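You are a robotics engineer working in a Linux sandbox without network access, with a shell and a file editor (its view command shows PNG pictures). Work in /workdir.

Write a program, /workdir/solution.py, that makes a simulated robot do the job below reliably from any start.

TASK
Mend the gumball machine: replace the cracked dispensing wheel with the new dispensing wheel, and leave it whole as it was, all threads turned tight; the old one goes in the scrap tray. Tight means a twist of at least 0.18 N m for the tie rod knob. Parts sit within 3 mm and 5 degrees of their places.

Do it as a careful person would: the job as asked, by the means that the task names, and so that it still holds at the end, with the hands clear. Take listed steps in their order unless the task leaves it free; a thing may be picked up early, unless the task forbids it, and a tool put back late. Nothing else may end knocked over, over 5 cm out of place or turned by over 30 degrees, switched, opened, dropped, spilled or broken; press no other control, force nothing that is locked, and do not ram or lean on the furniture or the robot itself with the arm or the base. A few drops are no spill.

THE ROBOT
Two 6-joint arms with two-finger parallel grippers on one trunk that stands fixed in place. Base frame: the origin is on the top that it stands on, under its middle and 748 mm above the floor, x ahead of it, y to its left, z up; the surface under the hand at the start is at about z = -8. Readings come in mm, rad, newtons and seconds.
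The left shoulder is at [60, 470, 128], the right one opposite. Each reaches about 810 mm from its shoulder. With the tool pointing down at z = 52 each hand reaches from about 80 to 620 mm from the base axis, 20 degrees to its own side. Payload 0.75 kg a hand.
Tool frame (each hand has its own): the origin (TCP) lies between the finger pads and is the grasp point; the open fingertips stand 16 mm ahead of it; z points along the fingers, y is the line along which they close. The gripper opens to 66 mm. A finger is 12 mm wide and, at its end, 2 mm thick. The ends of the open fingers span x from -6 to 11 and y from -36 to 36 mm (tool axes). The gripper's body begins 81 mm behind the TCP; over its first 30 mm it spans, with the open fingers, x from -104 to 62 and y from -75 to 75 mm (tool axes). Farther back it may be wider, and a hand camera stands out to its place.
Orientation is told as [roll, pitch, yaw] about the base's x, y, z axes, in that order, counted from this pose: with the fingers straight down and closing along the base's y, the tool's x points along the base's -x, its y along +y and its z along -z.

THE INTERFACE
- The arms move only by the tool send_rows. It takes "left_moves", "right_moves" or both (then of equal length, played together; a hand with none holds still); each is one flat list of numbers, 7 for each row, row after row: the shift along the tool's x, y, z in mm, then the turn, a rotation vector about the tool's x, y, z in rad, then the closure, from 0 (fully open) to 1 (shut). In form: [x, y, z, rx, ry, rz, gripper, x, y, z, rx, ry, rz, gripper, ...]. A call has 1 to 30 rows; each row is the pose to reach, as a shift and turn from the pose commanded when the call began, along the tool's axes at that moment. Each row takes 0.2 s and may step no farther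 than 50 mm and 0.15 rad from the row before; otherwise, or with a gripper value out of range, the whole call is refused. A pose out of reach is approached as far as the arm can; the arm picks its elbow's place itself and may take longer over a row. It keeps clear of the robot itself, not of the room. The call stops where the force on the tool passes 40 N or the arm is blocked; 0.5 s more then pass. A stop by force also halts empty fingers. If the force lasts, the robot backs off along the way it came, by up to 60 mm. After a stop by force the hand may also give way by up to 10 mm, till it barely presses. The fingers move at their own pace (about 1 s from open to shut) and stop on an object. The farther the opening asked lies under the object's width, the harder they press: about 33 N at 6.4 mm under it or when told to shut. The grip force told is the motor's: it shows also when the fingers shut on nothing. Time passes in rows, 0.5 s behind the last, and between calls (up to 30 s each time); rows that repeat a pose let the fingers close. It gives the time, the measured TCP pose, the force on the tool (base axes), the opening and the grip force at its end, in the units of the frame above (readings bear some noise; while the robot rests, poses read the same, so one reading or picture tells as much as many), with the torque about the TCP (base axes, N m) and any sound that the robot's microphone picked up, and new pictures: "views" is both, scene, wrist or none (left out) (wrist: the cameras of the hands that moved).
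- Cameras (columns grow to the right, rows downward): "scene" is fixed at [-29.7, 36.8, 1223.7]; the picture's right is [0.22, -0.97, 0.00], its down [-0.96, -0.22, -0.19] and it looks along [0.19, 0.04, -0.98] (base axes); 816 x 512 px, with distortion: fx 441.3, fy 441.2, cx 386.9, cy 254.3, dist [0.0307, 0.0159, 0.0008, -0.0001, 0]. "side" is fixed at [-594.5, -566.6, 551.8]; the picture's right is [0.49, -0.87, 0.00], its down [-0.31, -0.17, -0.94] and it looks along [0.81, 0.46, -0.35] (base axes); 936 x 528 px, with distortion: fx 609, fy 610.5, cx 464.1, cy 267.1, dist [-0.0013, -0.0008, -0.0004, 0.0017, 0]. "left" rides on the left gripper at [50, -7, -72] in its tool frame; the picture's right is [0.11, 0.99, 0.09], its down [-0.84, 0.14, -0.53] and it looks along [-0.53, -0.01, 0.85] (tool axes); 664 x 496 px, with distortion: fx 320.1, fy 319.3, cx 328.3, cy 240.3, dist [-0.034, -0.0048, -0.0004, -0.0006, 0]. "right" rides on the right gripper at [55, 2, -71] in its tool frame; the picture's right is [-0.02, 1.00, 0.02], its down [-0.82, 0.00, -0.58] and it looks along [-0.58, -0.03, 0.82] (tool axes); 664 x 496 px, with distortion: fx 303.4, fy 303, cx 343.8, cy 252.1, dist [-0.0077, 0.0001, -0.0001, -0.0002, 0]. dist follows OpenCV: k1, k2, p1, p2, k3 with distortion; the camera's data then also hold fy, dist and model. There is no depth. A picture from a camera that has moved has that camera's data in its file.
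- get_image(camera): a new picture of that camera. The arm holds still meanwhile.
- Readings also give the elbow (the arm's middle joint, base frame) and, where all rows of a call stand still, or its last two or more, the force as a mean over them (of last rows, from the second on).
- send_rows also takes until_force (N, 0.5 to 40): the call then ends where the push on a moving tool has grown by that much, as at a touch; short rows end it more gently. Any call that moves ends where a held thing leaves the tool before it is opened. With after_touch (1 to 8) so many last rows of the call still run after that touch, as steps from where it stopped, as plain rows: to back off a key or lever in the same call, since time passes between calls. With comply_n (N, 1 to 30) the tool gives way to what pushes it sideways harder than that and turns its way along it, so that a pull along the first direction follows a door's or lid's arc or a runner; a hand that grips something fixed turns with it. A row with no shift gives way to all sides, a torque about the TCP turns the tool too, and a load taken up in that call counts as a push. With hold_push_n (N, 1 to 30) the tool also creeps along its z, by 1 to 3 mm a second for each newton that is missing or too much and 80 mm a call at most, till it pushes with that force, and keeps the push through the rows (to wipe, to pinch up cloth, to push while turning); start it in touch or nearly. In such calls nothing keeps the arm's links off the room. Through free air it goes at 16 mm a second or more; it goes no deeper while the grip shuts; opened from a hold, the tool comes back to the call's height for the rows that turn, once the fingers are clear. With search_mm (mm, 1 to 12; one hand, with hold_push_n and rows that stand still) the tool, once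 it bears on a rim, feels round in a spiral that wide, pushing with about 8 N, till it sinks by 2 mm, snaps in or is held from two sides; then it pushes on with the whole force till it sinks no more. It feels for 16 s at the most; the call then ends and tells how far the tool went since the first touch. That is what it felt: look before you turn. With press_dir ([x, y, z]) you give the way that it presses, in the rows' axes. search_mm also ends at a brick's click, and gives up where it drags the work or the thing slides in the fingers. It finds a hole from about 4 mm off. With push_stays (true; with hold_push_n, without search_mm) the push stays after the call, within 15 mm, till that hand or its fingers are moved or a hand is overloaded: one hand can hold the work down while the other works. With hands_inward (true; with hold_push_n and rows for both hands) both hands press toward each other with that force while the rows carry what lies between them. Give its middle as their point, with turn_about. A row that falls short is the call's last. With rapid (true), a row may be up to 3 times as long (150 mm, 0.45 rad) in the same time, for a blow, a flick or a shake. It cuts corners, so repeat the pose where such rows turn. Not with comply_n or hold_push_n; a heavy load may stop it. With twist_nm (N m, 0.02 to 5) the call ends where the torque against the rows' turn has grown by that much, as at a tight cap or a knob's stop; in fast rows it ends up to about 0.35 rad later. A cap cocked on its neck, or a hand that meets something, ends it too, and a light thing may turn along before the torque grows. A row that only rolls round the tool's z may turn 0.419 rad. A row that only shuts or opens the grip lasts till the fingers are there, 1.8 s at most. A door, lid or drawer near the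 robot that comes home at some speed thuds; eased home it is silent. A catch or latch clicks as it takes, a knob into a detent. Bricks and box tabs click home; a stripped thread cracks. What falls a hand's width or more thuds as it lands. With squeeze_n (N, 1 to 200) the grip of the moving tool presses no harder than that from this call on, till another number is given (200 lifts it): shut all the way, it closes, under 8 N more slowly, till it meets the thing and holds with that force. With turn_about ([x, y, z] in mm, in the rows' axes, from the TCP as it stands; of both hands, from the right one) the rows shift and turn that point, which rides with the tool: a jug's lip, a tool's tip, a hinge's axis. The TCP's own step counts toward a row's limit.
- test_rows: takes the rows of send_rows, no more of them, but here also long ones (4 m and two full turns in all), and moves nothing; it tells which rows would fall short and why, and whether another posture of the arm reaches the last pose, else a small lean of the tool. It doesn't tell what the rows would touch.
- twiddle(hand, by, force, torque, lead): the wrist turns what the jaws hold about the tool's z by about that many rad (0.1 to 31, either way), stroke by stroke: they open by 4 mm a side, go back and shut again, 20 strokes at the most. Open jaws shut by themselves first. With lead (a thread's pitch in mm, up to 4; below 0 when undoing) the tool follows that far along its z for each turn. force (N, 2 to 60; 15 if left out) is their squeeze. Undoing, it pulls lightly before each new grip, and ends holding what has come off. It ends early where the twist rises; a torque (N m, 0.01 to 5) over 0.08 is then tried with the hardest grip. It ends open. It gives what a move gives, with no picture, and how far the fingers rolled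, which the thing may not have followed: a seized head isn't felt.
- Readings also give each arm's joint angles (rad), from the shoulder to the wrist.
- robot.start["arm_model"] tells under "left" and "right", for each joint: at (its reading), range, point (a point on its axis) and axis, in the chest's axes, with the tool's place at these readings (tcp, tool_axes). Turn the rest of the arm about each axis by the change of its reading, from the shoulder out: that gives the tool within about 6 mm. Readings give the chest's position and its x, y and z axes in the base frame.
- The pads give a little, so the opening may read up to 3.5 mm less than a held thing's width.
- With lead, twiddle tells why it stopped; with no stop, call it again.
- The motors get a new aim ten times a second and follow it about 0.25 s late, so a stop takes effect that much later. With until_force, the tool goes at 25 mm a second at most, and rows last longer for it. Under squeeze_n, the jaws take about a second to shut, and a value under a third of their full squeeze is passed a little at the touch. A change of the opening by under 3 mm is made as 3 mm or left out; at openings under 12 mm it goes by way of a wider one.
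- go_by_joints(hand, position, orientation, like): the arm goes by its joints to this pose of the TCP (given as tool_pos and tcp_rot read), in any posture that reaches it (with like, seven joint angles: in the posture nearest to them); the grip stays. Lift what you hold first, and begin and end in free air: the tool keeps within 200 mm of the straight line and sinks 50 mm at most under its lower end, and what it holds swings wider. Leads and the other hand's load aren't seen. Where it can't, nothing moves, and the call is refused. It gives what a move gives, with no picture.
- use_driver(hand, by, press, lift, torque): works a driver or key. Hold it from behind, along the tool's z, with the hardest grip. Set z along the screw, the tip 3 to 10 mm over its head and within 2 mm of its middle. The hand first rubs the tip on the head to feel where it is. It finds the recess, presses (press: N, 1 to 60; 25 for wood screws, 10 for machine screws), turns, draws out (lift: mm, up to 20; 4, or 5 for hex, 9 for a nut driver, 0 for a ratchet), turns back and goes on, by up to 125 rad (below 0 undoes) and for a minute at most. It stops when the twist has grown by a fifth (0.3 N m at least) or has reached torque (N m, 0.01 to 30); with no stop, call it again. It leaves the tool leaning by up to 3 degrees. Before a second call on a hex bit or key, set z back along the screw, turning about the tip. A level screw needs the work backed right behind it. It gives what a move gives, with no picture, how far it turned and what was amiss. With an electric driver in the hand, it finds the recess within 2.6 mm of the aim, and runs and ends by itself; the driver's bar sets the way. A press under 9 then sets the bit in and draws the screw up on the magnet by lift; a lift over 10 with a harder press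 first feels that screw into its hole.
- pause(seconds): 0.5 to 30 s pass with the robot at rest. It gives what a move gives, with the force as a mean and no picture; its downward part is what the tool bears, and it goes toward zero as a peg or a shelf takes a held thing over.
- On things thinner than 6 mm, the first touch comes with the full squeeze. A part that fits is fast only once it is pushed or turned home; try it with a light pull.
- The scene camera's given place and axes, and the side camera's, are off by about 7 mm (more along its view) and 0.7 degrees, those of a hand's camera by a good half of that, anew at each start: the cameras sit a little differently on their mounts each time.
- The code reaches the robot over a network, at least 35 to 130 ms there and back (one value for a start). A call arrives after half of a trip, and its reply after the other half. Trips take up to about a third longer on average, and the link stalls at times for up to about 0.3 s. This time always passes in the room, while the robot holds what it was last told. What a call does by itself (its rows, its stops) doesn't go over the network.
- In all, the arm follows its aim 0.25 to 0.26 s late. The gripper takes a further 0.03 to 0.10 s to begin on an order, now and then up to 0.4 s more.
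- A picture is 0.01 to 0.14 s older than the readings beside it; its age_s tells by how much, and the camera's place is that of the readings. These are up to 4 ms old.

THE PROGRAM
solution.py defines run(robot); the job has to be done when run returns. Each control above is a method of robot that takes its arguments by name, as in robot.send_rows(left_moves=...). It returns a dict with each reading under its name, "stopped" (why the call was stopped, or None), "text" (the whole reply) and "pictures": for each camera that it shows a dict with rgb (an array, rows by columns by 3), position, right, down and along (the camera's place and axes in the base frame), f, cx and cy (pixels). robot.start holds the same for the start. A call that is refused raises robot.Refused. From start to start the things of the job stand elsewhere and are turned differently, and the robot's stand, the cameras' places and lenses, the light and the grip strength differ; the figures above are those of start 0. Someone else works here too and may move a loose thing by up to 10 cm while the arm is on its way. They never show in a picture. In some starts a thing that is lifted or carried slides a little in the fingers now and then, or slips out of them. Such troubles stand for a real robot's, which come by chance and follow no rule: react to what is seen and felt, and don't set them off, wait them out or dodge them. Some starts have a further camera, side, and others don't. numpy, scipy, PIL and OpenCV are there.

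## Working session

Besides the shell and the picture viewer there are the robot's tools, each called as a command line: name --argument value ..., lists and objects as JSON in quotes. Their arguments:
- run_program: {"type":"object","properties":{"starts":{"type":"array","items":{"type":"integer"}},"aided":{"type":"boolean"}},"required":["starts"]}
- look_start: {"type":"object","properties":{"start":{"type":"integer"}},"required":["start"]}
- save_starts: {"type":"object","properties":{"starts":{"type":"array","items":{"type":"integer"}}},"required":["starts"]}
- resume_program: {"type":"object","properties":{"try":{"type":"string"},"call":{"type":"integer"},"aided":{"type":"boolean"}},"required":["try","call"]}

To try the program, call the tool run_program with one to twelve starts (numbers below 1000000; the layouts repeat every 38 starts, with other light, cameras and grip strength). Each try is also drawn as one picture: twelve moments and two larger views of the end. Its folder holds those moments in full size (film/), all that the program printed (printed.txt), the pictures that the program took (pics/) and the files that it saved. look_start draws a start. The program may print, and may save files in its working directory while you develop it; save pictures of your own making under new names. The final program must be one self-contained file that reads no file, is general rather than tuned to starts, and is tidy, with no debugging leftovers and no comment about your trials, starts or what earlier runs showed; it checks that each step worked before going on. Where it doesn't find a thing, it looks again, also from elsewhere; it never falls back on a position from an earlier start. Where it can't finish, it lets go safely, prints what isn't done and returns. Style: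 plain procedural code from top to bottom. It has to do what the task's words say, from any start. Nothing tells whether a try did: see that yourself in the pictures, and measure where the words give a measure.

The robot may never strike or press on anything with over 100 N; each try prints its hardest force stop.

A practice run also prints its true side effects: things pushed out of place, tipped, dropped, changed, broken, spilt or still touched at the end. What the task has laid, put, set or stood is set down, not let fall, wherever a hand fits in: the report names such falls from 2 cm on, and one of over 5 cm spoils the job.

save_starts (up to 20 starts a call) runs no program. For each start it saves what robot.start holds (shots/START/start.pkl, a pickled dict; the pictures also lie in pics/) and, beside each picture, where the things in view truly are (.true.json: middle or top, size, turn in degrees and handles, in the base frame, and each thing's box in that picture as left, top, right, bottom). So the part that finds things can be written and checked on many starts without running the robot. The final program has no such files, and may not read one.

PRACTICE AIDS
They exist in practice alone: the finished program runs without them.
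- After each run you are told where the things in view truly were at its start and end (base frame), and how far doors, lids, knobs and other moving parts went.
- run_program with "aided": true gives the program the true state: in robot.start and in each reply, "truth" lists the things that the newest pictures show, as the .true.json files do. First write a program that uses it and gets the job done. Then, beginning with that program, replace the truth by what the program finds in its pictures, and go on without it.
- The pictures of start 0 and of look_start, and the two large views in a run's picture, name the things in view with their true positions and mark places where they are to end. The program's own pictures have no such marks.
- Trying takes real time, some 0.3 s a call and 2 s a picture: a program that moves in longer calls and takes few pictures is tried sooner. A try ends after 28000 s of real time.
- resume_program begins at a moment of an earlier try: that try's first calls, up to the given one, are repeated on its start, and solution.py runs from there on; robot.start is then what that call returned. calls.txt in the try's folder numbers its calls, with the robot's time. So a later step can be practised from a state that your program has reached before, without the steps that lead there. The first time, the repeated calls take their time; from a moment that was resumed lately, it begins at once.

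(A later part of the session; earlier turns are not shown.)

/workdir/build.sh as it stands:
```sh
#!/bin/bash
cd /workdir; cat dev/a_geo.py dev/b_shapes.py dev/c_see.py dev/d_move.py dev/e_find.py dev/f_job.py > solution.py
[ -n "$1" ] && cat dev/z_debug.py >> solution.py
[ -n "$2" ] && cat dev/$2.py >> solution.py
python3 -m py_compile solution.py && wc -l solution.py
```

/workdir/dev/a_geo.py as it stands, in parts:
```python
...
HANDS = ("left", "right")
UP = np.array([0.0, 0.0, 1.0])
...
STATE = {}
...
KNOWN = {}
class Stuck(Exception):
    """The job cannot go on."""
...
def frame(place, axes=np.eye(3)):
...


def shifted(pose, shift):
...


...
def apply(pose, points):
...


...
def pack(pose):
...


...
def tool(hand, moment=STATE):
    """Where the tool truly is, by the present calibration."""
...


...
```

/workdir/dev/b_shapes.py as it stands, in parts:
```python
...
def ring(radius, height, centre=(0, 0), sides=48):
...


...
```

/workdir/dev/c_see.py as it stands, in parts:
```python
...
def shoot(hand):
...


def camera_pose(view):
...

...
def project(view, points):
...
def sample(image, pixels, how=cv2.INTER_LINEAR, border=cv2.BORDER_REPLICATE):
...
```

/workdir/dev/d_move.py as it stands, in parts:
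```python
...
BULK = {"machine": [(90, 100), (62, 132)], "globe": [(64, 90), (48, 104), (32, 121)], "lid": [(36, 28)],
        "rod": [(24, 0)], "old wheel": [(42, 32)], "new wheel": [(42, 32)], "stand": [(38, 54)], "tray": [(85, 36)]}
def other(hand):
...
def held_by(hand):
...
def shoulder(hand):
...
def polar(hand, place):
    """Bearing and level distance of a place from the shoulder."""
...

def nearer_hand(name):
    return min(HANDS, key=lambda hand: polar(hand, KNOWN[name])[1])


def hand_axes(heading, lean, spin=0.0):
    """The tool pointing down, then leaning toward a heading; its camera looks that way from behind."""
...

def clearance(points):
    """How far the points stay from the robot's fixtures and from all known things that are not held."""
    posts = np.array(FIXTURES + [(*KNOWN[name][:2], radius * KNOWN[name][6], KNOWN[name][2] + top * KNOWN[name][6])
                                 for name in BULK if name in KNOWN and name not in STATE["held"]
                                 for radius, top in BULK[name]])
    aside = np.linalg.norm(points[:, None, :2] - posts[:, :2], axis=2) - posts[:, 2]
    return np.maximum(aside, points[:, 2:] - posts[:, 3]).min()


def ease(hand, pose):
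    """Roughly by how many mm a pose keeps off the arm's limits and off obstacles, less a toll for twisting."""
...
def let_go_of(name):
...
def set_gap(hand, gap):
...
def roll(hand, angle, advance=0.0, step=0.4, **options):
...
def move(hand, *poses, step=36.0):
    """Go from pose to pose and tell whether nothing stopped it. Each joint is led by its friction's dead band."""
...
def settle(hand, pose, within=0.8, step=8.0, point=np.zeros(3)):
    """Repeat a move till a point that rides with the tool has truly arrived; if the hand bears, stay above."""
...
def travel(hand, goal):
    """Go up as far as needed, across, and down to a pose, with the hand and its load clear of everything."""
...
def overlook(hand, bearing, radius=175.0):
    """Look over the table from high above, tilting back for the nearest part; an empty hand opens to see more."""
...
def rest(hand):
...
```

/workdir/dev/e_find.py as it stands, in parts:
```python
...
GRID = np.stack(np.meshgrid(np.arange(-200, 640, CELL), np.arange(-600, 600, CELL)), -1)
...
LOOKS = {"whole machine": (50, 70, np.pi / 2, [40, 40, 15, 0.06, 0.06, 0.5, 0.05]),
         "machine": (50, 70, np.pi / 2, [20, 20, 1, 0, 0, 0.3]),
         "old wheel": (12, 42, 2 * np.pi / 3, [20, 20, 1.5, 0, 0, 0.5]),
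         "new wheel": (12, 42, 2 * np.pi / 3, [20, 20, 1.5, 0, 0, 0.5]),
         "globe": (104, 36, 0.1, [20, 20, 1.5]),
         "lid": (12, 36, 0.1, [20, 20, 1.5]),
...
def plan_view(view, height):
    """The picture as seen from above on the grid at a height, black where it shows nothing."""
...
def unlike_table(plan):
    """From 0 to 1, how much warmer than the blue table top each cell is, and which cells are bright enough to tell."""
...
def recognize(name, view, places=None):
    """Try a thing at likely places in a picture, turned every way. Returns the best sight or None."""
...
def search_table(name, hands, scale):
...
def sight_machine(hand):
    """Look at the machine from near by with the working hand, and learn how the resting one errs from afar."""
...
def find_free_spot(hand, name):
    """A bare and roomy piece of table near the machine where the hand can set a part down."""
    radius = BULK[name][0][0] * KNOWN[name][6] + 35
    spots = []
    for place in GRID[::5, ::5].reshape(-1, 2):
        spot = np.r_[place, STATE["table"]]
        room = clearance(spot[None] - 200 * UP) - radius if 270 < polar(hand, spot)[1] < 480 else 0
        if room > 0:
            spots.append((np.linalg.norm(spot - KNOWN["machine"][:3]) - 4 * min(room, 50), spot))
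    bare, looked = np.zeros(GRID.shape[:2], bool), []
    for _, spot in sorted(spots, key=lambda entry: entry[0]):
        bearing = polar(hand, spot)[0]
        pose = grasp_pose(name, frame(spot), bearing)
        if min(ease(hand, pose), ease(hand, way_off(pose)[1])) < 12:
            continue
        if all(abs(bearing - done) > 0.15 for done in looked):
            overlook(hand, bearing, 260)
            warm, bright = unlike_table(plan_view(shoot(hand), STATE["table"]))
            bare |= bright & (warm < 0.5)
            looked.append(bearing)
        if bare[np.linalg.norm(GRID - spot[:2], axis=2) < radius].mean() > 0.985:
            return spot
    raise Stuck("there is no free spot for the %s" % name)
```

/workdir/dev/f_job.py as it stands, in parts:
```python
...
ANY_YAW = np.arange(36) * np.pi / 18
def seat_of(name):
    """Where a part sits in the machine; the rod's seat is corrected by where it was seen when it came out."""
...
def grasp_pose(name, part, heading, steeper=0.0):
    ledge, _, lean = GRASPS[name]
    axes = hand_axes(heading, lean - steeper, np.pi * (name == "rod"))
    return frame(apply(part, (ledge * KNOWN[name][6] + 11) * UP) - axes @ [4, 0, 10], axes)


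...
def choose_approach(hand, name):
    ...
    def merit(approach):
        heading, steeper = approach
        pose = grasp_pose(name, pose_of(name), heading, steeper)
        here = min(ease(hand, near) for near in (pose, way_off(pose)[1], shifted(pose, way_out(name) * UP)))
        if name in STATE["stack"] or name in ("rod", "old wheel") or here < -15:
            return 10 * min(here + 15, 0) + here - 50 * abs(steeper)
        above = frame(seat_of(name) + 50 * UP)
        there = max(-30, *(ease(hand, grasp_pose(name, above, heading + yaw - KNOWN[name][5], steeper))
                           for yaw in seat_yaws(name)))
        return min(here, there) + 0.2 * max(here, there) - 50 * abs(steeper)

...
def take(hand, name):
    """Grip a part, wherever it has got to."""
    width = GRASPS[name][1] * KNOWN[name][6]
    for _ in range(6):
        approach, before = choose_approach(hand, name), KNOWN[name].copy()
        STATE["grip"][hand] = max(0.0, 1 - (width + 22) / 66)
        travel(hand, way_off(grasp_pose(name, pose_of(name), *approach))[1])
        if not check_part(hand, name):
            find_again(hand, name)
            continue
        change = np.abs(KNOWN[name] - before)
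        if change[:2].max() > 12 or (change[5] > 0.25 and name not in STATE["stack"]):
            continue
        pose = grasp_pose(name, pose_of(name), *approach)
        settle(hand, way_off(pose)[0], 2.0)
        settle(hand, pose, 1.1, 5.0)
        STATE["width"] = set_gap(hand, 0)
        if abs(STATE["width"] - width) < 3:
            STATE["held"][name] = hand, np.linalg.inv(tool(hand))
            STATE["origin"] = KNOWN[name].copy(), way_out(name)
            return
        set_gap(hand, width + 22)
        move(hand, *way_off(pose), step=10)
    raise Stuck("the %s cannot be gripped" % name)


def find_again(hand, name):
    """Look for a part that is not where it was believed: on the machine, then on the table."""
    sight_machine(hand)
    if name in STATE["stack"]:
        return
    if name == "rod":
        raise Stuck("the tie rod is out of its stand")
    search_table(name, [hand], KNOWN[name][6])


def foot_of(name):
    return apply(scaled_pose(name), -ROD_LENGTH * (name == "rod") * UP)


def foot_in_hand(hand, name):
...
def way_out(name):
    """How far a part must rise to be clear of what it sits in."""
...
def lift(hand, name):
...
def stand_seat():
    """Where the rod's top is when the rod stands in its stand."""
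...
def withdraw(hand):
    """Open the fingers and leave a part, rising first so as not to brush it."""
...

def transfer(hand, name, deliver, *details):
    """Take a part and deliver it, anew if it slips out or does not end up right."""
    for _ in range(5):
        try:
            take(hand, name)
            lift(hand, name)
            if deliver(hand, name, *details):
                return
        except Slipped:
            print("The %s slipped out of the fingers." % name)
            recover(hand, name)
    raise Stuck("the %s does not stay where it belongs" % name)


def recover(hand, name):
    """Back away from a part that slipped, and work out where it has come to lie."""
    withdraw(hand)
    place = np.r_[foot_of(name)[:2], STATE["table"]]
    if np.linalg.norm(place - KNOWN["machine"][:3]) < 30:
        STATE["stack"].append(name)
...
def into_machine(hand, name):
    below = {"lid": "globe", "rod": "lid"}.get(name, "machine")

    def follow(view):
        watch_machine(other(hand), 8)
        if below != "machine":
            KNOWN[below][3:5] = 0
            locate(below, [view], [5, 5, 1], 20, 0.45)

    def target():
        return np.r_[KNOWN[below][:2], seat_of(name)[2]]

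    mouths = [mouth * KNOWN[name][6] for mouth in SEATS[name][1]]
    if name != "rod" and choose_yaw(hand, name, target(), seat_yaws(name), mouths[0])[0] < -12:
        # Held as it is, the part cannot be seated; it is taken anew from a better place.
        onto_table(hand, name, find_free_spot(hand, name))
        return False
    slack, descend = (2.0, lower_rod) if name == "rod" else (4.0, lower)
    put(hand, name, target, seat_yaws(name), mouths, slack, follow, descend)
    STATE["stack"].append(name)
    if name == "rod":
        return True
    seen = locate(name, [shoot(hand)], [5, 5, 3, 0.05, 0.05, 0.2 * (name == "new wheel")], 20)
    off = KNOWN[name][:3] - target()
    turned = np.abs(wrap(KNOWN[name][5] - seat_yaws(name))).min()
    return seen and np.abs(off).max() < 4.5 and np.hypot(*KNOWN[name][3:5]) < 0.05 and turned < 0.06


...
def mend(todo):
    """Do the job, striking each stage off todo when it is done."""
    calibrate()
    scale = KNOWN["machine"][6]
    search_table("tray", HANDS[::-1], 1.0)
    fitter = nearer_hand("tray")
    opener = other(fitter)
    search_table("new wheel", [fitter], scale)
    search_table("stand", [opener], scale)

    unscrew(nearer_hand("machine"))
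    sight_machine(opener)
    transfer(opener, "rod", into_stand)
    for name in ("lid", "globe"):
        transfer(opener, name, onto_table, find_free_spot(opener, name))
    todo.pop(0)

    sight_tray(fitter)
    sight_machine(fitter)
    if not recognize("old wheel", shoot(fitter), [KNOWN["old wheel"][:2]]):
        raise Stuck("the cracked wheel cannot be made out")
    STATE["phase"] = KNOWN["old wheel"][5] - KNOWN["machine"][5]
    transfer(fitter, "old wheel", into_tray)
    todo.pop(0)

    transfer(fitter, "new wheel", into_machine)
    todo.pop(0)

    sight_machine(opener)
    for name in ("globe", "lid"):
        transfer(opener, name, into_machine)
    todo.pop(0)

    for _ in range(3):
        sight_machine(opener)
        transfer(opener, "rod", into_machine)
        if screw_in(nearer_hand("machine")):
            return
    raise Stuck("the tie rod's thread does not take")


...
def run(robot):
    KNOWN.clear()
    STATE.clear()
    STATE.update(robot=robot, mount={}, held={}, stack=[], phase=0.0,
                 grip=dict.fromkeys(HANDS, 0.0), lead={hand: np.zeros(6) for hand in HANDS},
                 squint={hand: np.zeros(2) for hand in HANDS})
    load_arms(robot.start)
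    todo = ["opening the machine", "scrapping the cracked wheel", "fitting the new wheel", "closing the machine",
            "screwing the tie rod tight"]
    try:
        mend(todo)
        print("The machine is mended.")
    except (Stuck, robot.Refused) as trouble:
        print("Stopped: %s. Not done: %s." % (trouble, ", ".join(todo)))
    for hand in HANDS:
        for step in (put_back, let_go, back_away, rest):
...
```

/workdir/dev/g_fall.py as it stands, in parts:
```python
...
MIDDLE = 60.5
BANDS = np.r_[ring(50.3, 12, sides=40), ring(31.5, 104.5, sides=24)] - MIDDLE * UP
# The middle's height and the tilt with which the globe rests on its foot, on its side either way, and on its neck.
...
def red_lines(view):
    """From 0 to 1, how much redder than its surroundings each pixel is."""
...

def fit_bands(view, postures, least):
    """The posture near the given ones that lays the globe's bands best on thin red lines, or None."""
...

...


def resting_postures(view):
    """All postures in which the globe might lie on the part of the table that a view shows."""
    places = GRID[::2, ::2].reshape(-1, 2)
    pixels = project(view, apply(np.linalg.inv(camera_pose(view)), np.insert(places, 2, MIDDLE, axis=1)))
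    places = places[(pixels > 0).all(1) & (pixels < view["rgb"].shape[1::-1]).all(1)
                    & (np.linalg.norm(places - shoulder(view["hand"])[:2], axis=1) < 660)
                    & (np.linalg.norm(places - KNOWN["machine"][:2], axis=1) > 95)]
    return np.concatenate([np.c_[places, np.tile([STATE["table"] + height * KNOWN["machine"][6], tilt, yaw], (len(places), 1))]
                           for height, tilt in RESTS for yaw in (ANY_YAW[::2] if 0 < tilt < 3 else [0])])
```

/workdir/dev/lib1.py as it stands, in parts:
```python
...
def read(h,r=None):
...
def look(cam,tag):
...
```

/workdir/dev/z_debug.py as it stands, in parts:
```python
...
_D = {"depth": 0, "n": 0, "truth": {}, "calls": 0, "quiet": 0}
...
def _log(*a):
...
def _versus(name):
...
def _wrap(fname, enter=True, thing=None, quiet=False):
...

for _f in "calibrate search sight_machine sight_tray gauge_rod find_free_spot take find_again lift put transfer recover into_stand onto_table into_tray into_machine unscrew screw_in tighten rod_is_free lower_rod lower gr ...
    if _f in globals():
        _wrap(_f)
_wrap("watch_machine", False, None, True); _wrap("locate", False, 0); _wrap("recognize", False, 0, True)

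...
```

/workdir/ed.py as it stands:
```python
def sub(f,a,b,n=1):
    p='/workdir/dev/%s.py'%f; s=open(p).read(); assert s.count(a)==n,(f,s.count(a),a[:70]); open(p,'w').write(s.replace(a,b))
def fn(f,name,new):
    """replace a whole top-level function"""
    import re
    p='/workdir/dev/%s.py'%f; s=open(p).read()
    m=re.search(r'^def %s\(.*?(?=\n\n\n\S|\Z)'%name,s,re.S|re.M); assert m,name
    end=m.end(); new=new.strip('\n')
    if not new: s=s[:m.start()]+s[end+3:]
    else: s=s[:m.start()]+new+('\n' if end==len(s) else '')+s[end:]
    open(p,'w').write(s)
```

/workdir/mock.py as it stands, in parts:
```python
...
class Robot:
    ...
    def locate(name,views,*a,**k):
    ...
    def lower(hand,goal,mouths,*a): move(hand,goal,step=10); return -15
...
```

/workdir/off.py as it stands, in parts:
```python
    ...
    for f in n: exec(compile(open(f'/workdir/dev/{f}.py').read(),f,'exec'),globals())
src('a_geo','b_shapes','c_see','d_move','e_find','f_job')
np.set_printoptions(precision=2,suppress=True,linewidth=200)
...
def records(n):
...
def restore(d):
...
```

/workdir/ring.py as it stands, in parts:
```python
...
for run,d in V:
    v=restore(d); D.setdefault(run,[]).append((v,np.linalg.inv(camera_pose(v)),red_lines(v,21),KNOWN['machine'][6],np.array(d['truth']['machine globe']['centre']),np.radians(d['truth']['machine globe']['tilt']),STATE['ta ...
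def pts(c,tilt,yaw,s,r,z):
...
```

```bash
cd /workdir && cat > v0.py <<'E'
from off import *
V=pickle.load(open('topple.pkl','rb'))
for n in (2,16,25,29,30,5,17,3):
    R=records('025_start%d'%n); seen=set()
    for d in R.values():
        if 'table' not in d['STATE']: continue
        p=d['STATE']['reading'][d['hand']+'_tool_pos']; key=(d['hand'],'globe' in d['STATE']['stack'])
        if p[2]>315 and np.hypot(p[0]-60,abs(p[1])-470)<300 and not d['STATE']['held'].get('globe') and key not in seen and (not key[1] or n in(5,17,25)): seen.add(key); V.append((str(n),d))
pickle.dump(V,open('topple2.pkl','wb'))
E
python3 v0.py; python3 - <<'E'
from ed import *
sub('g_fall','np.r_[ring(50.3, 12, sides=40), ring(31.5, 104.5, sides=24)]','np.array([ring(50.3, 12, sides=28), ring(31.5, 104.5, sides=28)])')
fn('g_fall','fit_bands','''
def band_match(view, lines, postures):
    """Per posture, the share of the globe's bands that lies on lines with nothing beside them."""
    axes = Rotation.from_euler("yz", postures[:, 3:]).as_matrix()
    points = postures[:, None, :3] + KNOWN["machine"][6] * BANDS.reshape(-1, 3) @ axes.transpose(0, 2, 1)
    points = apply(np.linalg.inv(camera_pose(view)), points).reshape(-1, *BANDS.shape[1:]).astype(np.float32)
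    pixels = project(view, points)
    across = (np.roll(pixels, 1, 1) - np.roll(pixels, -1, 1))[..., ::-1] * [1, -1]
    length = np.linalg.norm(across, axis=2) + 1e-6
    across *= (11 * view["lens"][0, 0] / points[..., 2] / length)[..., None]
    on, *beside = (sample(lines, pixels + side * across, border=cv2.BORDER_CONSTANT) for side in (0, 1, -1))
    return np.average(on - np.maximum(*beside), 1, length).reshape(-1, 2).mean(1)


def fit_bands(view, postures, least):
    """The posture near the given ones that lays the globe's bands best on thin red lines, or None."""
    sharp = red_lines(view)
    ways = np.array(list(itertools.product((-1, 0, 1), repeat=5))) * [1, 1, 0.3, 0.005, 0.025]
    for step in (4, 4, 3, 2, 1.5, 1, 0.5):
        lines = np.minimum(cv2.GaussianBlur(sharp, (0, 0), 0.7 + 0.4 * step) * 1.2, 1)
        scores = [band_match(view, lines, postures[i:i + 2000]) for i in range(0, len(postures), 2000)]
        batches = postures[np.argsort(-np.concatenate(scores))[:int(15 * step)], None] + step * ways
        postures = np.array([batch[band_match(view, lines, batch).argmax()] for batch in batches])
    return postures[0] if band_match(view, lines, postures)[0] > least else None
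''')
E
cat > v.py <<'E'
from off import *
import off
s=open('dev/g_fall.py').read().replace("return postures[0] if band_match(view, lines, postures)[0] > least else None","return postures[0],band_match(view, lines, postures)[0]")
exec(s,vars(off))
def go(run,d):
    v=restore(d); t0=time.time(); P=off.resting_postures(v); p,a=off.fit_bands(v,P,0); t=d['truth'].get('machine globe'); t1=time.time()-t0; b=''
    if t and t['centre'][2]<100:
        P=P[np.linalg.norm(P[:,:2]-t['centre'][:2],axis=1)<12]
        if len(P): b='%.2f'%off.fit_bands(v,P,0)[1]
    print(run,d['id'],d['hand'][0],p.round(1),'%.2f'%a,'HIT' if t and np.linalg.norm(p[:3]-t['centre'])<12 else '-',b,'%.0fs'%t1,flush=True)
for run,d in pickle.load(open('topple2.pkl','rb'))[int(sys.argv[1])::2]: go(run,d)
E
python3 v.py 0 > m1.txt & python3 v.py 1 > m2.txt; wait; cat m1.txt m2.txt
```

```text
025_start28 312 l [273.   44.5  49.1   2.    3.3] 0.38 - 0.30 1s
025_start28 317 l [140.  120.   50.6   2.1   3.8] 0.56 HIT 0.56 1s
025_start28 325 l [142.  115.5  50.3   2.    3.9] 0.74 HIT 0.74 1s
025_start33 234 l [546.5  99.   52.8   2.1   1.6] 0.37 - 0.35 1s
021_start31 233 l [ 57.5 101.   42.8   2.    2.4] 0.46 - 0.45 1s
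2 270 r [ 59.5 170.   58.4   0.    0.4] 0.65 HIT 0.65 1s
16 278 r [ 216.5 -222.5   57.5    1.2    6.1] 0.61 -  1s
25 47 l [168.5 177.   48.    2.1   1.5] 0.42 -  1s
25 280 r [ 260.5 -144.    44.9    2.     4.7] 0.47 -  1s
29 289 r [ 170.  -148.    37.3    2.     4.6] 0.49 -  1s
30 291 r [138.5 133.   51.2   0.    0. ] 0.52 HIT 0.52 1s
5 48 l [ 191.5 -130.    57.3    1.3    4.9] 0.30 -  1s
5 312 r [ 213.  -248.    42.6    2.     3.2] 0.54 -  1s
17 47 l [ 94.  -40.   54.8   1.4   0. ] 0.34 -  1s
17 271 r [ 99.  132.5  53.8   0.    0.4] 0.82 HIT 0.82 1s
3 290 l [  60.5 -172.5   51.6    0.    -0.1] 0.71 HIT 0.72 1s
025_start28 315 l [ 207.  -156.    49.1    1.3    3.3] 0.41 -  1s
025_start28 321 l [226.  181.   49.1   1.4   3.7] 0.44 - 0.23 2s
025_start33 232 l [495.5 136.   55.1   3.1  -0.1] 0.60 HIT 0.61 1s
021_start31 231 l [86.5 93.  43.4  2.1  5. ] 0.56 HIT 0.56 1s
2 210 l [ 61.  176.5  51.5  -0.    0. ] 0.72 HIT 0.72 2s
16 217 l [241.  180.   55.5   0.    0. ] 0.55 HIT 0.55 1s
25 40 r [ 272.5 -144.    43.2    2.     4.8] 0.48 -  1s
25 218 l [ 41.  200.   52.7   0.    0. ] 0.69 HIT 0.69 1s
29 219 l [ 41.  196.5  42.    0.   -0.1] 0.59 HIT 0.59 1s
30 230 l [139.  136.5  46.7   0.   -0.1] 0.57 HIT 0.57 1s
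5 40 r [ 313.5 -217.5   42.6    2.     3.2] 0.53 -  1s
5 223 l [340.5 281.5  53.5   0.   -0. ] 0.84 HIT 0.84 1s
17 40 r [ 244.5 -288.    53.6    1.2    1.6] 0.50 -  1s
17 210 l [100.5 141.5  51.2  -0.    0.2] 0.53 HIT 0.53 1s
3 227 r [  60.5 -176.5   46.8    0.     0. ] 0.65 HIT 0.66 1s
```

```bash
cd /workdir && python3 - <<'E'
from ed import *
sub('d_move','''def clearance(points):
    """How far the points stay from the robot's fixtures and from all known things that are not held."""''','''def clearance(points, axis=None):
    """How far the points, or with axis 1 each, stay from the robot's fixtures and the known things not held."""''')
sub('d_move',"posts[:, 3]).min()","posts[:, 3]).min(axis)")
fn('g_fall','resting_postures','''
def resting_postures(view):
    """All postures in which the globe might lie on the free part of the table that a view shows."""
    places = np.insert(GRID[::2, ::2].reshape(-1, 2), 2, STATE["table"], axis=1)
    pixels = project(view, apply(np.linalg.inv(camera_pose(view)), places + MIDDLE * UP))
    shown = (pixels > 0).all(1) & (pixels < view["rgb"].shape[1::-1]).all(1)
    near = np.linalg.norm(places - shoulder(view["hand"]), axis=1) < 670
    places = np.pad(places[shown & near & (clearance(places, 1) > 25)], ((0, 0), (0, 2)))
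    return np.concatenate([places + [0, 0, height * KNOWN["machine"][6], tilt, yaw]
                           for height, tilt in RESTS for yaw in (ANY_YAW if 0 < tilt < 3 else [0])])
''')
E
sed -i 's/v=restore(d); t0/v=restore(d); KNOWN.pop("globe"); t0/' v.py; python3 v.py 0 > m1.txt & python3 v.py 1 > m2.txt; wait; cat m1.txt m2.txt | grep -v HIT; python3 off.py 025_start16 2 660 278 217
```

```text
025_start28 312 l [184.  105.5  47.3   1.3   4. ] 0.35 - 0.30 1s
025_start33 234 l [552.   95.   46.5   2.1   1.6] 0.37 - 0.35 2s
021_start31 233 l [56.5 99.5 41.6  2.   2.4] 0.47 - 0.45 2s
16 278 r [ 177.  -356.    60.5    1.4    1.4] 0.49 -  2s
25 47 l [168.5 177.5  48.9   2.1   1.5] 0.42 -  2s
25 280 r [ 156.  -263.5   52.2    1.2   -0. ] 0.46 -  2s
29 289 r [ 160.  -148.    39.4    2.     4.6] 0.46 -  2s
5 48 l [ 169.  -173.    57.2    1.4    3.3] 0.30 -  2s
5 312 r [ 313.5 -216.    43.8    2.     3.1] 0.50 -  2s
17 47 l [  24.  -147.    50.5    2.     0.1] 0.32 -  2s
025_start28 315 l [ 207.  -159.5   47.9    1.3    3.3] 0.41 -  1s
025_start28 321 l [226.5 179.   46.8   1.4   3.7] 0.44 - 0.23 2s
25 40 r [ 272.5 -144.    43.2    2.     4.8] 0.48 -  2s
5 40 r [ 313.5 -217.5   42.6    2.     3.2] 0.53 -  2s
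17 40 r [ 244.5 -288.    53.6    1.2    1.6] 0.50 -  2s
```

View /workdir/pics/c.png

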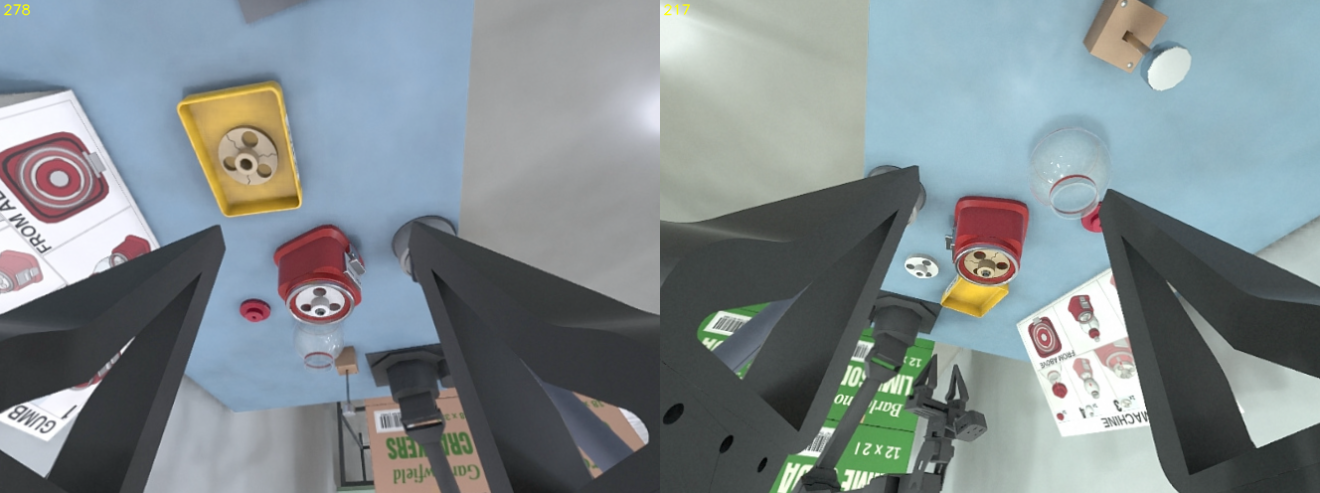

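```bash
cd /workdir && cat > v2.py <<'E'
from off import *
out=[]
for run,d in pickle.load(open('topple2.pkl','rb')):
    v=restore(d); t=d['truth'].get('machine globe')
    if t and t['centre'][2]<100:
        plan=plan_view(v,52); w,b=unlike_table(plan); m=(np.linalg.norm(GRID-t['centre'][:2],axis=2)<30)&b
        if m.sum(): out.append('%s:%d %.2f/%d'%(run[-2:],d['id'],w[m].mean(),m.sum()))
print(' | '.join(out))
E
python3 v2.py
```

```text
28:312 0.76/163 | 28:315 0.57/35 | 28:317 0.69/172 | 28:325 0.60/172 | 33:232 0.79/179 | 33:234 0.77/103 | 31:231 0.59/162 | 31:233 0.53/172 | 2:210 0.56/177 | 2:270 0.74/177 | 16:217 0.41/179 | 16:278 0.24/179 | 25:218 0.30/172 | 25:280 0.38/172 | 29:219 0.14/172 | 29:289 0.21/161 | 30:230 0.43/171 | 30:291 0.37/172 | 5:223 0.63/179 | 5:312 0.30/179 | 17:210 0.33/177 | 17:271 0.32/177 | 3:227 0.43/172 | 3:290 0.51/172
```

```bash
cd /workdir && python3 - <<'E'
from ed import *
fn('g_fall','resting_postures','''
def resting_postures(view):
    """All postures in which the globe might lie: at free places where the table's blue shows at least faintly."""
    warm = cv2.blur(unlike_table(plan_view(view, STATE["table"] + MIDDLE))[0], (13, 13))
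    places = np.insert(GRID[::2, ::2][warm[::2, ::2] < 0.93], 2, STATE["table"], axis=1)
    near = np.linalg.norm(places - shoulder(view["hand"]), axis=1) < 670
    places = np.pad(places[near & (clearance(places, 1) > 25)], ((0, 0), (0, 2)))
    return np.concatenate([places + [0, 0, height * KNOWN["machine"][6], tilt, yaw]
                           for height, tilt in RESTS for yaw in (ANY_YAW if 0 < tilt < 3 else [0])])
''')
sub('g_fall','''    return np.average(on - np.maximum(*beside), 1, length).reshape(-1, 2).mean(1)''','''    return np.sqrt(np.average(on - np.maximum(*beside), 1, length).clip(0).reshape(-1, 2).prod(1))''')
E
python3 v.py 0 > m1.txt & python3 v.py 1 > m2.txt; wait; cat m1.txt m2.txt | grep -v HIT;  cat m1.txt m2.txt | grep HIT | sed 's/\[.*\]//;s/HIT.*//' | tr '\n' '|'
```

```text
025_start28 312 l [280.   57.5  42.8   2.1   3.6] 0.30 - 0.23 1s
021_start31 233 l [56.5 99.5 41.6  2.   2.4] 0.46 - 0.37 2s
16 278 r [ 273.  -106.    52.3    1.2    2.4] 0.20 -  1s
25 47 l [298.5  -6.5  53.5   1.3   3.3] 0.20 -  2s
25 280 r [ 44.5 174.   48.6   2.1   5.1] 0.28 -  1s
29 289 r [ 147.  -143.5   36.     2.     4.5] 0.39 -  1s
5 48 l [ -12.  -103.    52.7    1.4    1.8] 0.24 -  2s
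5 312 r [ 226.  -159.5   43.5    2.1    4.8] 0.35 -  1s
17 47 l [  15.5 -154.    54.2    1.3    5.9] 0.24 -  2s
17 271 r [ 99.  130.   55.6   0.    0.4] 0.82 - 0.81 1s
025_start28 315 l [ 303.  -118.5   46.9    2.1    3.1] 0.26 - 0.22 1s
025_start28 321 l [158.5 123.5  47.4   1.4   0.9] 0.26 - 0.22 2s
25 40 r [ 278.  -146.    49.2    2.1    4.9] 0.24 -  1s
5 40 r [ 216.  -158.5   42.6    2.1    4.8] 0.41 -  1s
17 40 r [ 144.  -296.5   56.6    1.3    0.2] 0.23 -  1s
025_start28 317 l  0.55 |025_start28 325 l  0.72 |025_start33 234 l  0.34 |2 270 r  0.64 |30 291 r  0.49 |3 290 l  0.71 |025_start33 232 l  0.58 |021_start31 231 l  0.54 |2 210 l  0.70 |16 217 l  0.53 |25 218 l  0.67 |29 219 l  0.53 |30 230 l  0.48 |5 223 l  0.83 |17 210 l  0.40 |3 227 r  0.64 |
```

```bash
cd /workdir && cat > p3.py <<'E'
from ed import *
sub('g_fall','''        batches = postures[np.argsort(-np.concatenate(scores))[:int(15 * step)], None] + step * ways
''','''        best = postures[np.argsort(-np.concatenate(scores))[:int(15 * step)], None]
        batches = best + step * ways * np.where([0, 0, 0, 1, 1], np.sin(best[..., 3:4]), 1)
''')
open('dev/g_fall.py','a').write('''

def find_globe(hand):
    """Sweep the table for the globe, make sure by an aimed look, and return its posture."""
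    for looker in sweep([hand]):
        view = shoot(looker)
        posture = fit_bands(view, resting_postures(view), 0.33)
        if posture is not None:
            view = look_down_at(looker, posture, 80)
            posture = fit_bands(view, resting_postures(view), 0.47)
            if posture is not None:
                return posture
    raise Stuck("the globe is nowhere to be seen")


def globe_pose(posture):
    axes = Rotation.from_euler("yz", posture[3:]).as_matrix()
    return frame(posture[:3] - MIDDLE * KNOWN["machine"][6] * axes[:, 2], axes)


def globe_holds():
    """Ways to hold a fallen globe, each as the tool's pose in its frame, the width and the rest that it leads to.

    Across its neck it can be stood on its foot; by the wall of its foot it can be laid down in a better way."""
    scale, axes = KNOWN["machine"][6], hand_axes(0, 1.3, np.pi)
    yield frame(112 * scale * UP - axes @ [4, 0, 7], axes), 62 * scale, RESTS[0]
    for side, slant, spin in itertools.product((1, -1), (0.75, 0.5, 0.2), (0, np.pi)):
        axes = hand_axes(0, np.pi - slant, spin)
        yield frame([0, side * 48.5 * scale, 8] - axes @ [4, 0, 10], axes), 3, RESTS[2]


def way_in(pose):
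    """A far pose above and a near pose behind a hold on the fallen globe, and the hold itself."""
    near = pose @ frame(-40 * UP)
    return shifted(near, max(STATE["table"] + 160 - near[2, 3], 15) * UP), near, pose


def choose_hold(hand, posture, spot):
    """The best hold on the fallen globe: its pose, width, the globe's heading to go by, and where it is let go."""
    def easiest(poses):
        return min(ease(hand, near) for pose in poses for near in way_in(pose)[::2])

    choices, neck = [], next(globe_holds())[0]
    for hold, width, (height, tilt) in globe_holds():
        if tilt or posture[3] < 2.4:
            here, yaw = max((easiest([globe_pose(np.r_[posture[:4], yaw]) @ hold]), yaw)
                            for yaw in (ANY_YAW if posture[3] > 3 else posture[4:]))
            goals = [globe_pose(np.r_[spot + height * KNOWN["machine"][6] * UP, tilt, turned]) for turned in ANY_YAW]
            there = [easiest([goal @ hold, goal @ neck]) for goal in goals]
            merit = min(here, max(there))
            choices.append((merit + 100 * (not tilt and merit > -8), hold, width, yaw, goals[np.argmax(there)] @ hold))
    merit, *choice = max(choices, key=lambda entry: entry[0])
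    if merit < -15:
        raise Stuck("the fallen globe is out of reach")
    return choice


def shift_globe(hand, posture):
    """Pick the fallen globe up and set it down at a free spot, on its foot if the hold allows it."""
    spot = find_free_spot(hand, "globe")
    hold, width, posture[4], goal = choose_hold(hand, posture, spot)
    travel(hand, way_in(globe_pose(posture) @ hold)[0])
    for stage, gap in ((1, 66), (2, min(width + 22, 66))):
        posture = fit_bands(shoot(hand), posture[None], 0.2)
        if posture is None:
            return
        set_gap(hand, gap)
        settle(hand, way_in(globe_pose(posture) @ hold)[stage], 1.5, 8.0)
    STATE["width"] = set_gap(hand, 0)
    if abs(STATE["width"] - width) < 4:
        KNOWN["globe"] = np.r_[pack(globe_pose(posture)), KNOWN["machine"][6:]]
        STATE["held"]["globe"] = hand, np.linalg.inv(tool(hand))
        overlook(hand, polar(hand, spot)[0], 260)
        travel(hand, shifted(goal, 40 * UP))
        lower(hand, goal, [12])
        let_go_of("globe")
    set_gap(hand, width + 22)
    move(hand, *way_in(tool(hand))[1::-1], step=10)


def stand_globe_up(hand):
    """Find the globe on the table, however it lies, and bring it onto its foot."""
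    known = KNOWN.pop("globe")
    for _ in range(6):
        posture = find_globe(hand)
        if posture[3] < 0.1:
            KNOWN["globe"] = np.r_[posture[:2], STATE["table"], 0, 0, known[5:]]
            return
        hand = nearer_hand(posture)
        rest(other(hand))
        with contextlib.suppress(Slipped):
            shift_globe(hand, posture)
        KNOWN.pop("globe", None)
    raise Stuck("the fallen globe cannot be stood up")
''')
sub('d_move','''def nearer_hand(name):
    return min(HANDS, key=lambda hand: polar(hand, KNOWN[name])[1])''','''def nearer_hand(place):
    return min(HANDS, key=lambda hand: polar(hand, place)[1])''')
fn('e_find','search','''
def sweep(hands):
    """Bring the hands' cameras over more and more of the table, at last the remaining hand's too."""
    stops = [(1.3, 175), (1.75, 100), (0.85, 100), (1.75, 290), (1.3, 290), (0.85, 290), (0.4, 290)]
    for group in (hands, set(HANDS) - set(hands)):
        for (bearing, radius), hand in itertools.product(stops, group):
            overlook(hand, -np.sign(shoulder(hand)[1]) * bearing, radius)
            yield hand


def look_down_at(hand, place, short):
    """The view of a place from high above, with the hand so many mm short of it."""
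    bearing, distance = polar(hand, place)
    overlook(hand, bearing, np.clip(distance - short, 100, 380))
    return shoot(hand)


def search(name, hands):
    """Sweep the table till a thing shows; an empty hand makes sure by an aimed look."""
    guess = KNOWN.pop(name)
    for hand in sweep(hands):
        KNOWN[name] = guess
        sights = [recognize(name, shoot(hand))]
        if sights[0] and not held_by(hand):
            view = look_down_at(hand, KNOWN[name], 260 if "machine" in name else 120)
            sights.append(locate(name, [view], LOOKS[name][3], 20))
        if all(sights) and np.mean([sight["agreement"] for sight in sights]) > 0.72:
            return sights[-1]
        del KNOWN[name]
    raise Stuck("the %s is nowhere to be seen" % name)
''')
sub('e_find','radius = BULK[name][0][0] * KNOWN[name][6] + 35','radius = BULK[name][0][0] * KNOWN["machine"][6] + 35')
sub('f_job','(ledge * KNOWN[name][6] + 11)','(ledge * KNOWN["machine"][6] + 11)')
sub('f_job','"""Grip a part, wherever it has got to."""','"""Grip a part. Tells whether it was there."""')
sub('f_job','''            find_again(hand, name)
            continue
''','''            return False
''')
sub('f_job','''way_out(name)
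            return
''','''way_out(name)
            return True
''')
fn('f_job','find_again','''
def find_again(hand, name):
    """Look for a part that is not where it was believed, and return the hand that is to take it."""
    if name not in STATE["stack"]:
        if name == "rod":
            raise Stuck("the tie rod is out of its stand")
        if name == "globe":
            stand_globe_up(hand)
        else:
            search_table(name, [hand], KNOWN[name][6])
        hand = nearer_hand(KNOWN["tray" if name == "old wheel" else name])
    sight_machine(hand)
    return hand
''')
fn('f_job','transfer','''
def transfer(hand, name, deliver, *details):
    """Take a part and deliver it, anew if it has been moved, slips out or does not end up right."""
    for _ in range(7):
        try:
            if take(hand, name):
                lift(hand, name)
                if deliver(hand, name, *details):
                    return
                continue
        except Slipped:
            print("The %s slipped out of the fingers." % name)
            if fell_into_place(hand, name):
                continue
        hand = find_again(hand, name)
        if deliver is onto_table and name not in STATE["stack"]:
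            return
    raise Stuck("the %s does not stay where it belongs" % name)
''')
fn('f_job','recover','''
def fell_into_place(hand, name):
    """Back away from a part that slipped, and tell whether the machine or the stand should have caught it."""
    withdraw(hand)
    if np.linalg.norm(foot_of(name)[:2] - KNOWN["machine"][:2]) < 30:
        STATE["stack"].append(name)
        KNOWN[name][:5] = *seat_of(name), 0, 0
    elif name == "rod":
        KNOWN[name][:5] = *stand_seat(), 0, 0
    return name in STATE["stack"] or name == "rod"
''')
sub('f_job','nearer_hand("tray")','nearer_hand(KNOWN["tray"])')
sub('f_job','nearer_hand("machine")','nearer_hand(KNOWN["machine"])',2)
sub('f_job','''    transfer(fitter, "new wheel", into_machine)
    todo.pop(0)

    sight_machine(opener)
    for name in ("globe", "lid"):
        transfer(opener, name, into_machine)
    todo.pop(0)
''','''    for name in ("new wheel", "globe", "lid"):
        sight_machine(nearer_hand(KNOWN[name]))
        transfer(nearer_hand(KNOWN[name]), name, into_machine)
        todo.pop(0)
''')
sub('f_job','''"fitting the new wheel", "closing the machine",
            "screwing''','''"fitting the new wheel", "putting the globe back",
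            "putting the lid back", "screwing''')
sub('z_debug','find_again lift put transfer recover','find_again find_globe shift_globe stand_globe_up lift put transfer fell_into_place')
sub('z_debug','''_wrap("watch_machine"''','''_fit_bands = fit_bands


def fit_bands(view, postures, least):
    p = _fit_bands(view, postures, -1); t = _D["truth"].get("machine globe", {})
    score = band_match(view, np.minimum(cv2.GaussianBlur(red_lines(view), (0, 0), 0.9) * 1.2, 1), p[None])[0]
    _log("fit_bands v%s" % view["id"], p, "%.2f" % score, t.get("centre"), t.get("tilt"))
    return p if score > least else None


_wrap("watch_machine"''')
E
python3 p3.py; sed -i 's#dev/e_find.py dev/f_job.py#dev/e_find.py dev/g_fall.py dev/f_job.py#' build.sh; sed -i "s/'e_find','f_job'/'e_find','g_fall','f_job'/" off.py; ./build.sh
grep -n -B3 -A8 "recover" runs/025_start28/log.txt | cut -c1-170 | head -30;  grep -n -B2 -A4 "recover" runs/025_start33/log.txt | cut -c1-170 | head -12; sed -n 305,313p runs/025_start28/calls.txt | cut -c1-100
```

```text
1585 solution.py
460- 432.7 #307      put(left globe  [0.22]  3.50  )
461- 432.7 #307        travel(left P[187.9  -0.2 236.7] h-0.98 l0.45)
462- 434.8 #308          . l n13 P[240.2 197.9 261.9] h-0.69 l0.46 F[0.3, -0.7, 0.8] T[0.07, 0.07, 0.0] gap 0.0 gf 26 !! ['stopped in row 5 (left hand): the held thing le
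463: 434.8 #308    recover(left globe)
464- 436.4 #309      . l n1 P[239.7 197.6 261.8] h-0.69 l0.46 F[-0.8, -0.2, -1.3] T[-0.03, -0.02, 0.01] gap 65.9 gf 0 
465- 438.7 #310      . l n8 P[213.9 219.6 296.6] h-0.69 l0.46 F[2.1, -2.7, 2.5] T[-0.04, 0.02, -0.03] gap 65.9 gf 0 
466- 438.7 #310    take(left globe)
467- 438.7 #310      travel(left P[212.7 220.  146. ] h-0.69 l0.45)
468- 441.1 #311        . l n7 P[211.9 219.9 146.7] h-0.68 l0.45 F[0.1, 0.4, 3.0] T[0.07, 0.06, -0.04] gap 65.9 gf 0 
469- 441.1 #312      recognize(globe v312 ) -> None [240.4 197.4 -4.9 | 0.0 0.0 29.2 | 0.913 1.00 1.00] ERR [98.4 83.4  3.4] yaw -42.0 tilt 118
470- 441.1 #312      find_again(left globe)
471- 441.1 #312        sight_machine(left)
319- 283.7 #212        travel(left P[319.3 158.6 135. ] h-0.85 l0.45)
320- 287.1 #213          . l n16 P[309.5 144.3 284.6] h-0.89 l0.45 F[-1.2, 1.3, -0.7] T[-0.08, -0.04, 0.05] gap 0.0 gf 23 !! ['heard: thud', 'stopped in row 11 (left hand
321: 287.1 #213    recover(left globe)
322- 288.7 #214      . l n1 P[310.2 144.5 284.9] h-0.89 l0.46 F[0.8, -0.4, 0.1] T[-0.05, 0.03, -0.03] gap 66.0 gf 0 
323- 290.9 #215      . l n8 P[287.3 171.  318.3] h-0.89 l0.45 F[3.2, -3.7, 2.4] T[-0.03, -0.04, -0.06] gap 66.0 gf 0 
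324- 290.9 #215    take(left globe)
325- 290.9 #215      travel(left P[288.  172.8 152.7] h-0.92 l0.45)
305 429.9 s send_rows
306 431.4 s send_rows
307 432.7 s send_rows
308 434.8 s send_rows
309 436.4 s send_rows
310 438.7 s send_rows
311 441.1 s send_rows
312 441.2 s get_image
313 441.4 s get_image
```

```bash
cd /workdir && cat > dev/body.py <<'E'


def trial(todo):
    STATE["lead"] = {hand: np.zeros(6) for hand in HANDS}
    stand_globe_up("left")
    _log(_versus("globe"))
E
python3 resume.py 025_start28 312 body 310
```

```text
1740 solution.py
```

resume_program --try "025_start28" --call 310 --aided true

```text
start 28: the program ran to its end; ended at 741 s after 165 calls; force stops 6, the hardest at 58 N; side effects: none; picture: runs/026_start28/film.png
truly, at the start (base frame, mm): new dispensing wheel middle [98.0, -224.0, 10.0], turned 97.0 degrees; machine globe middle [187.0, 0.0, 150.0], turned -78.0 degrees; machine lid middle [187.0, 0.0, 210.0], turned -78.0 degrees; tie rod knob middle [187.0, 0.0, 173.0], turned -78.0 degrees; cracked dispensing wheel middle [187.0, 0.0, 95.0], turned -78.0 degrees; gum scrap top [232.0, -263.0, -1.0], turned -80.0 degrees; scrap tray middle [232.0, -263.0, 13.0], turned -80.0 degrees; machine leaflet middle [505.0, -227.0, 127.0], turned -87.0 degrees; machine body middle [183.0, -1.0, 55.0], turned -78.0 degrees
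truly, at the end (base frame, mm): new dispensing wheel middle [188.0, 0.0, 95.0], turned 42.0 degrees; machine globe middle [342.0, 275.0, 51.0], turned -120.0 degrees; machine lid middle [361.0, 100.0, 8.0], turned -47.0 degrees; tie rod knob middle [170.0, 344.0, 75.0], turned 111.0 degrees; cracked dispensing wheel middle [231.0, -265.0, 14.0], turned -100.0 degrees; gum scrap top [232.0, -263.0, -1.0], turned -80.0 degrees; scrap tray middle [232.0, -263.0, 13.0], turned -80.0 degrees; machine body middle [182.0, -1.0, 55.0], turned -78.0 degrees
```

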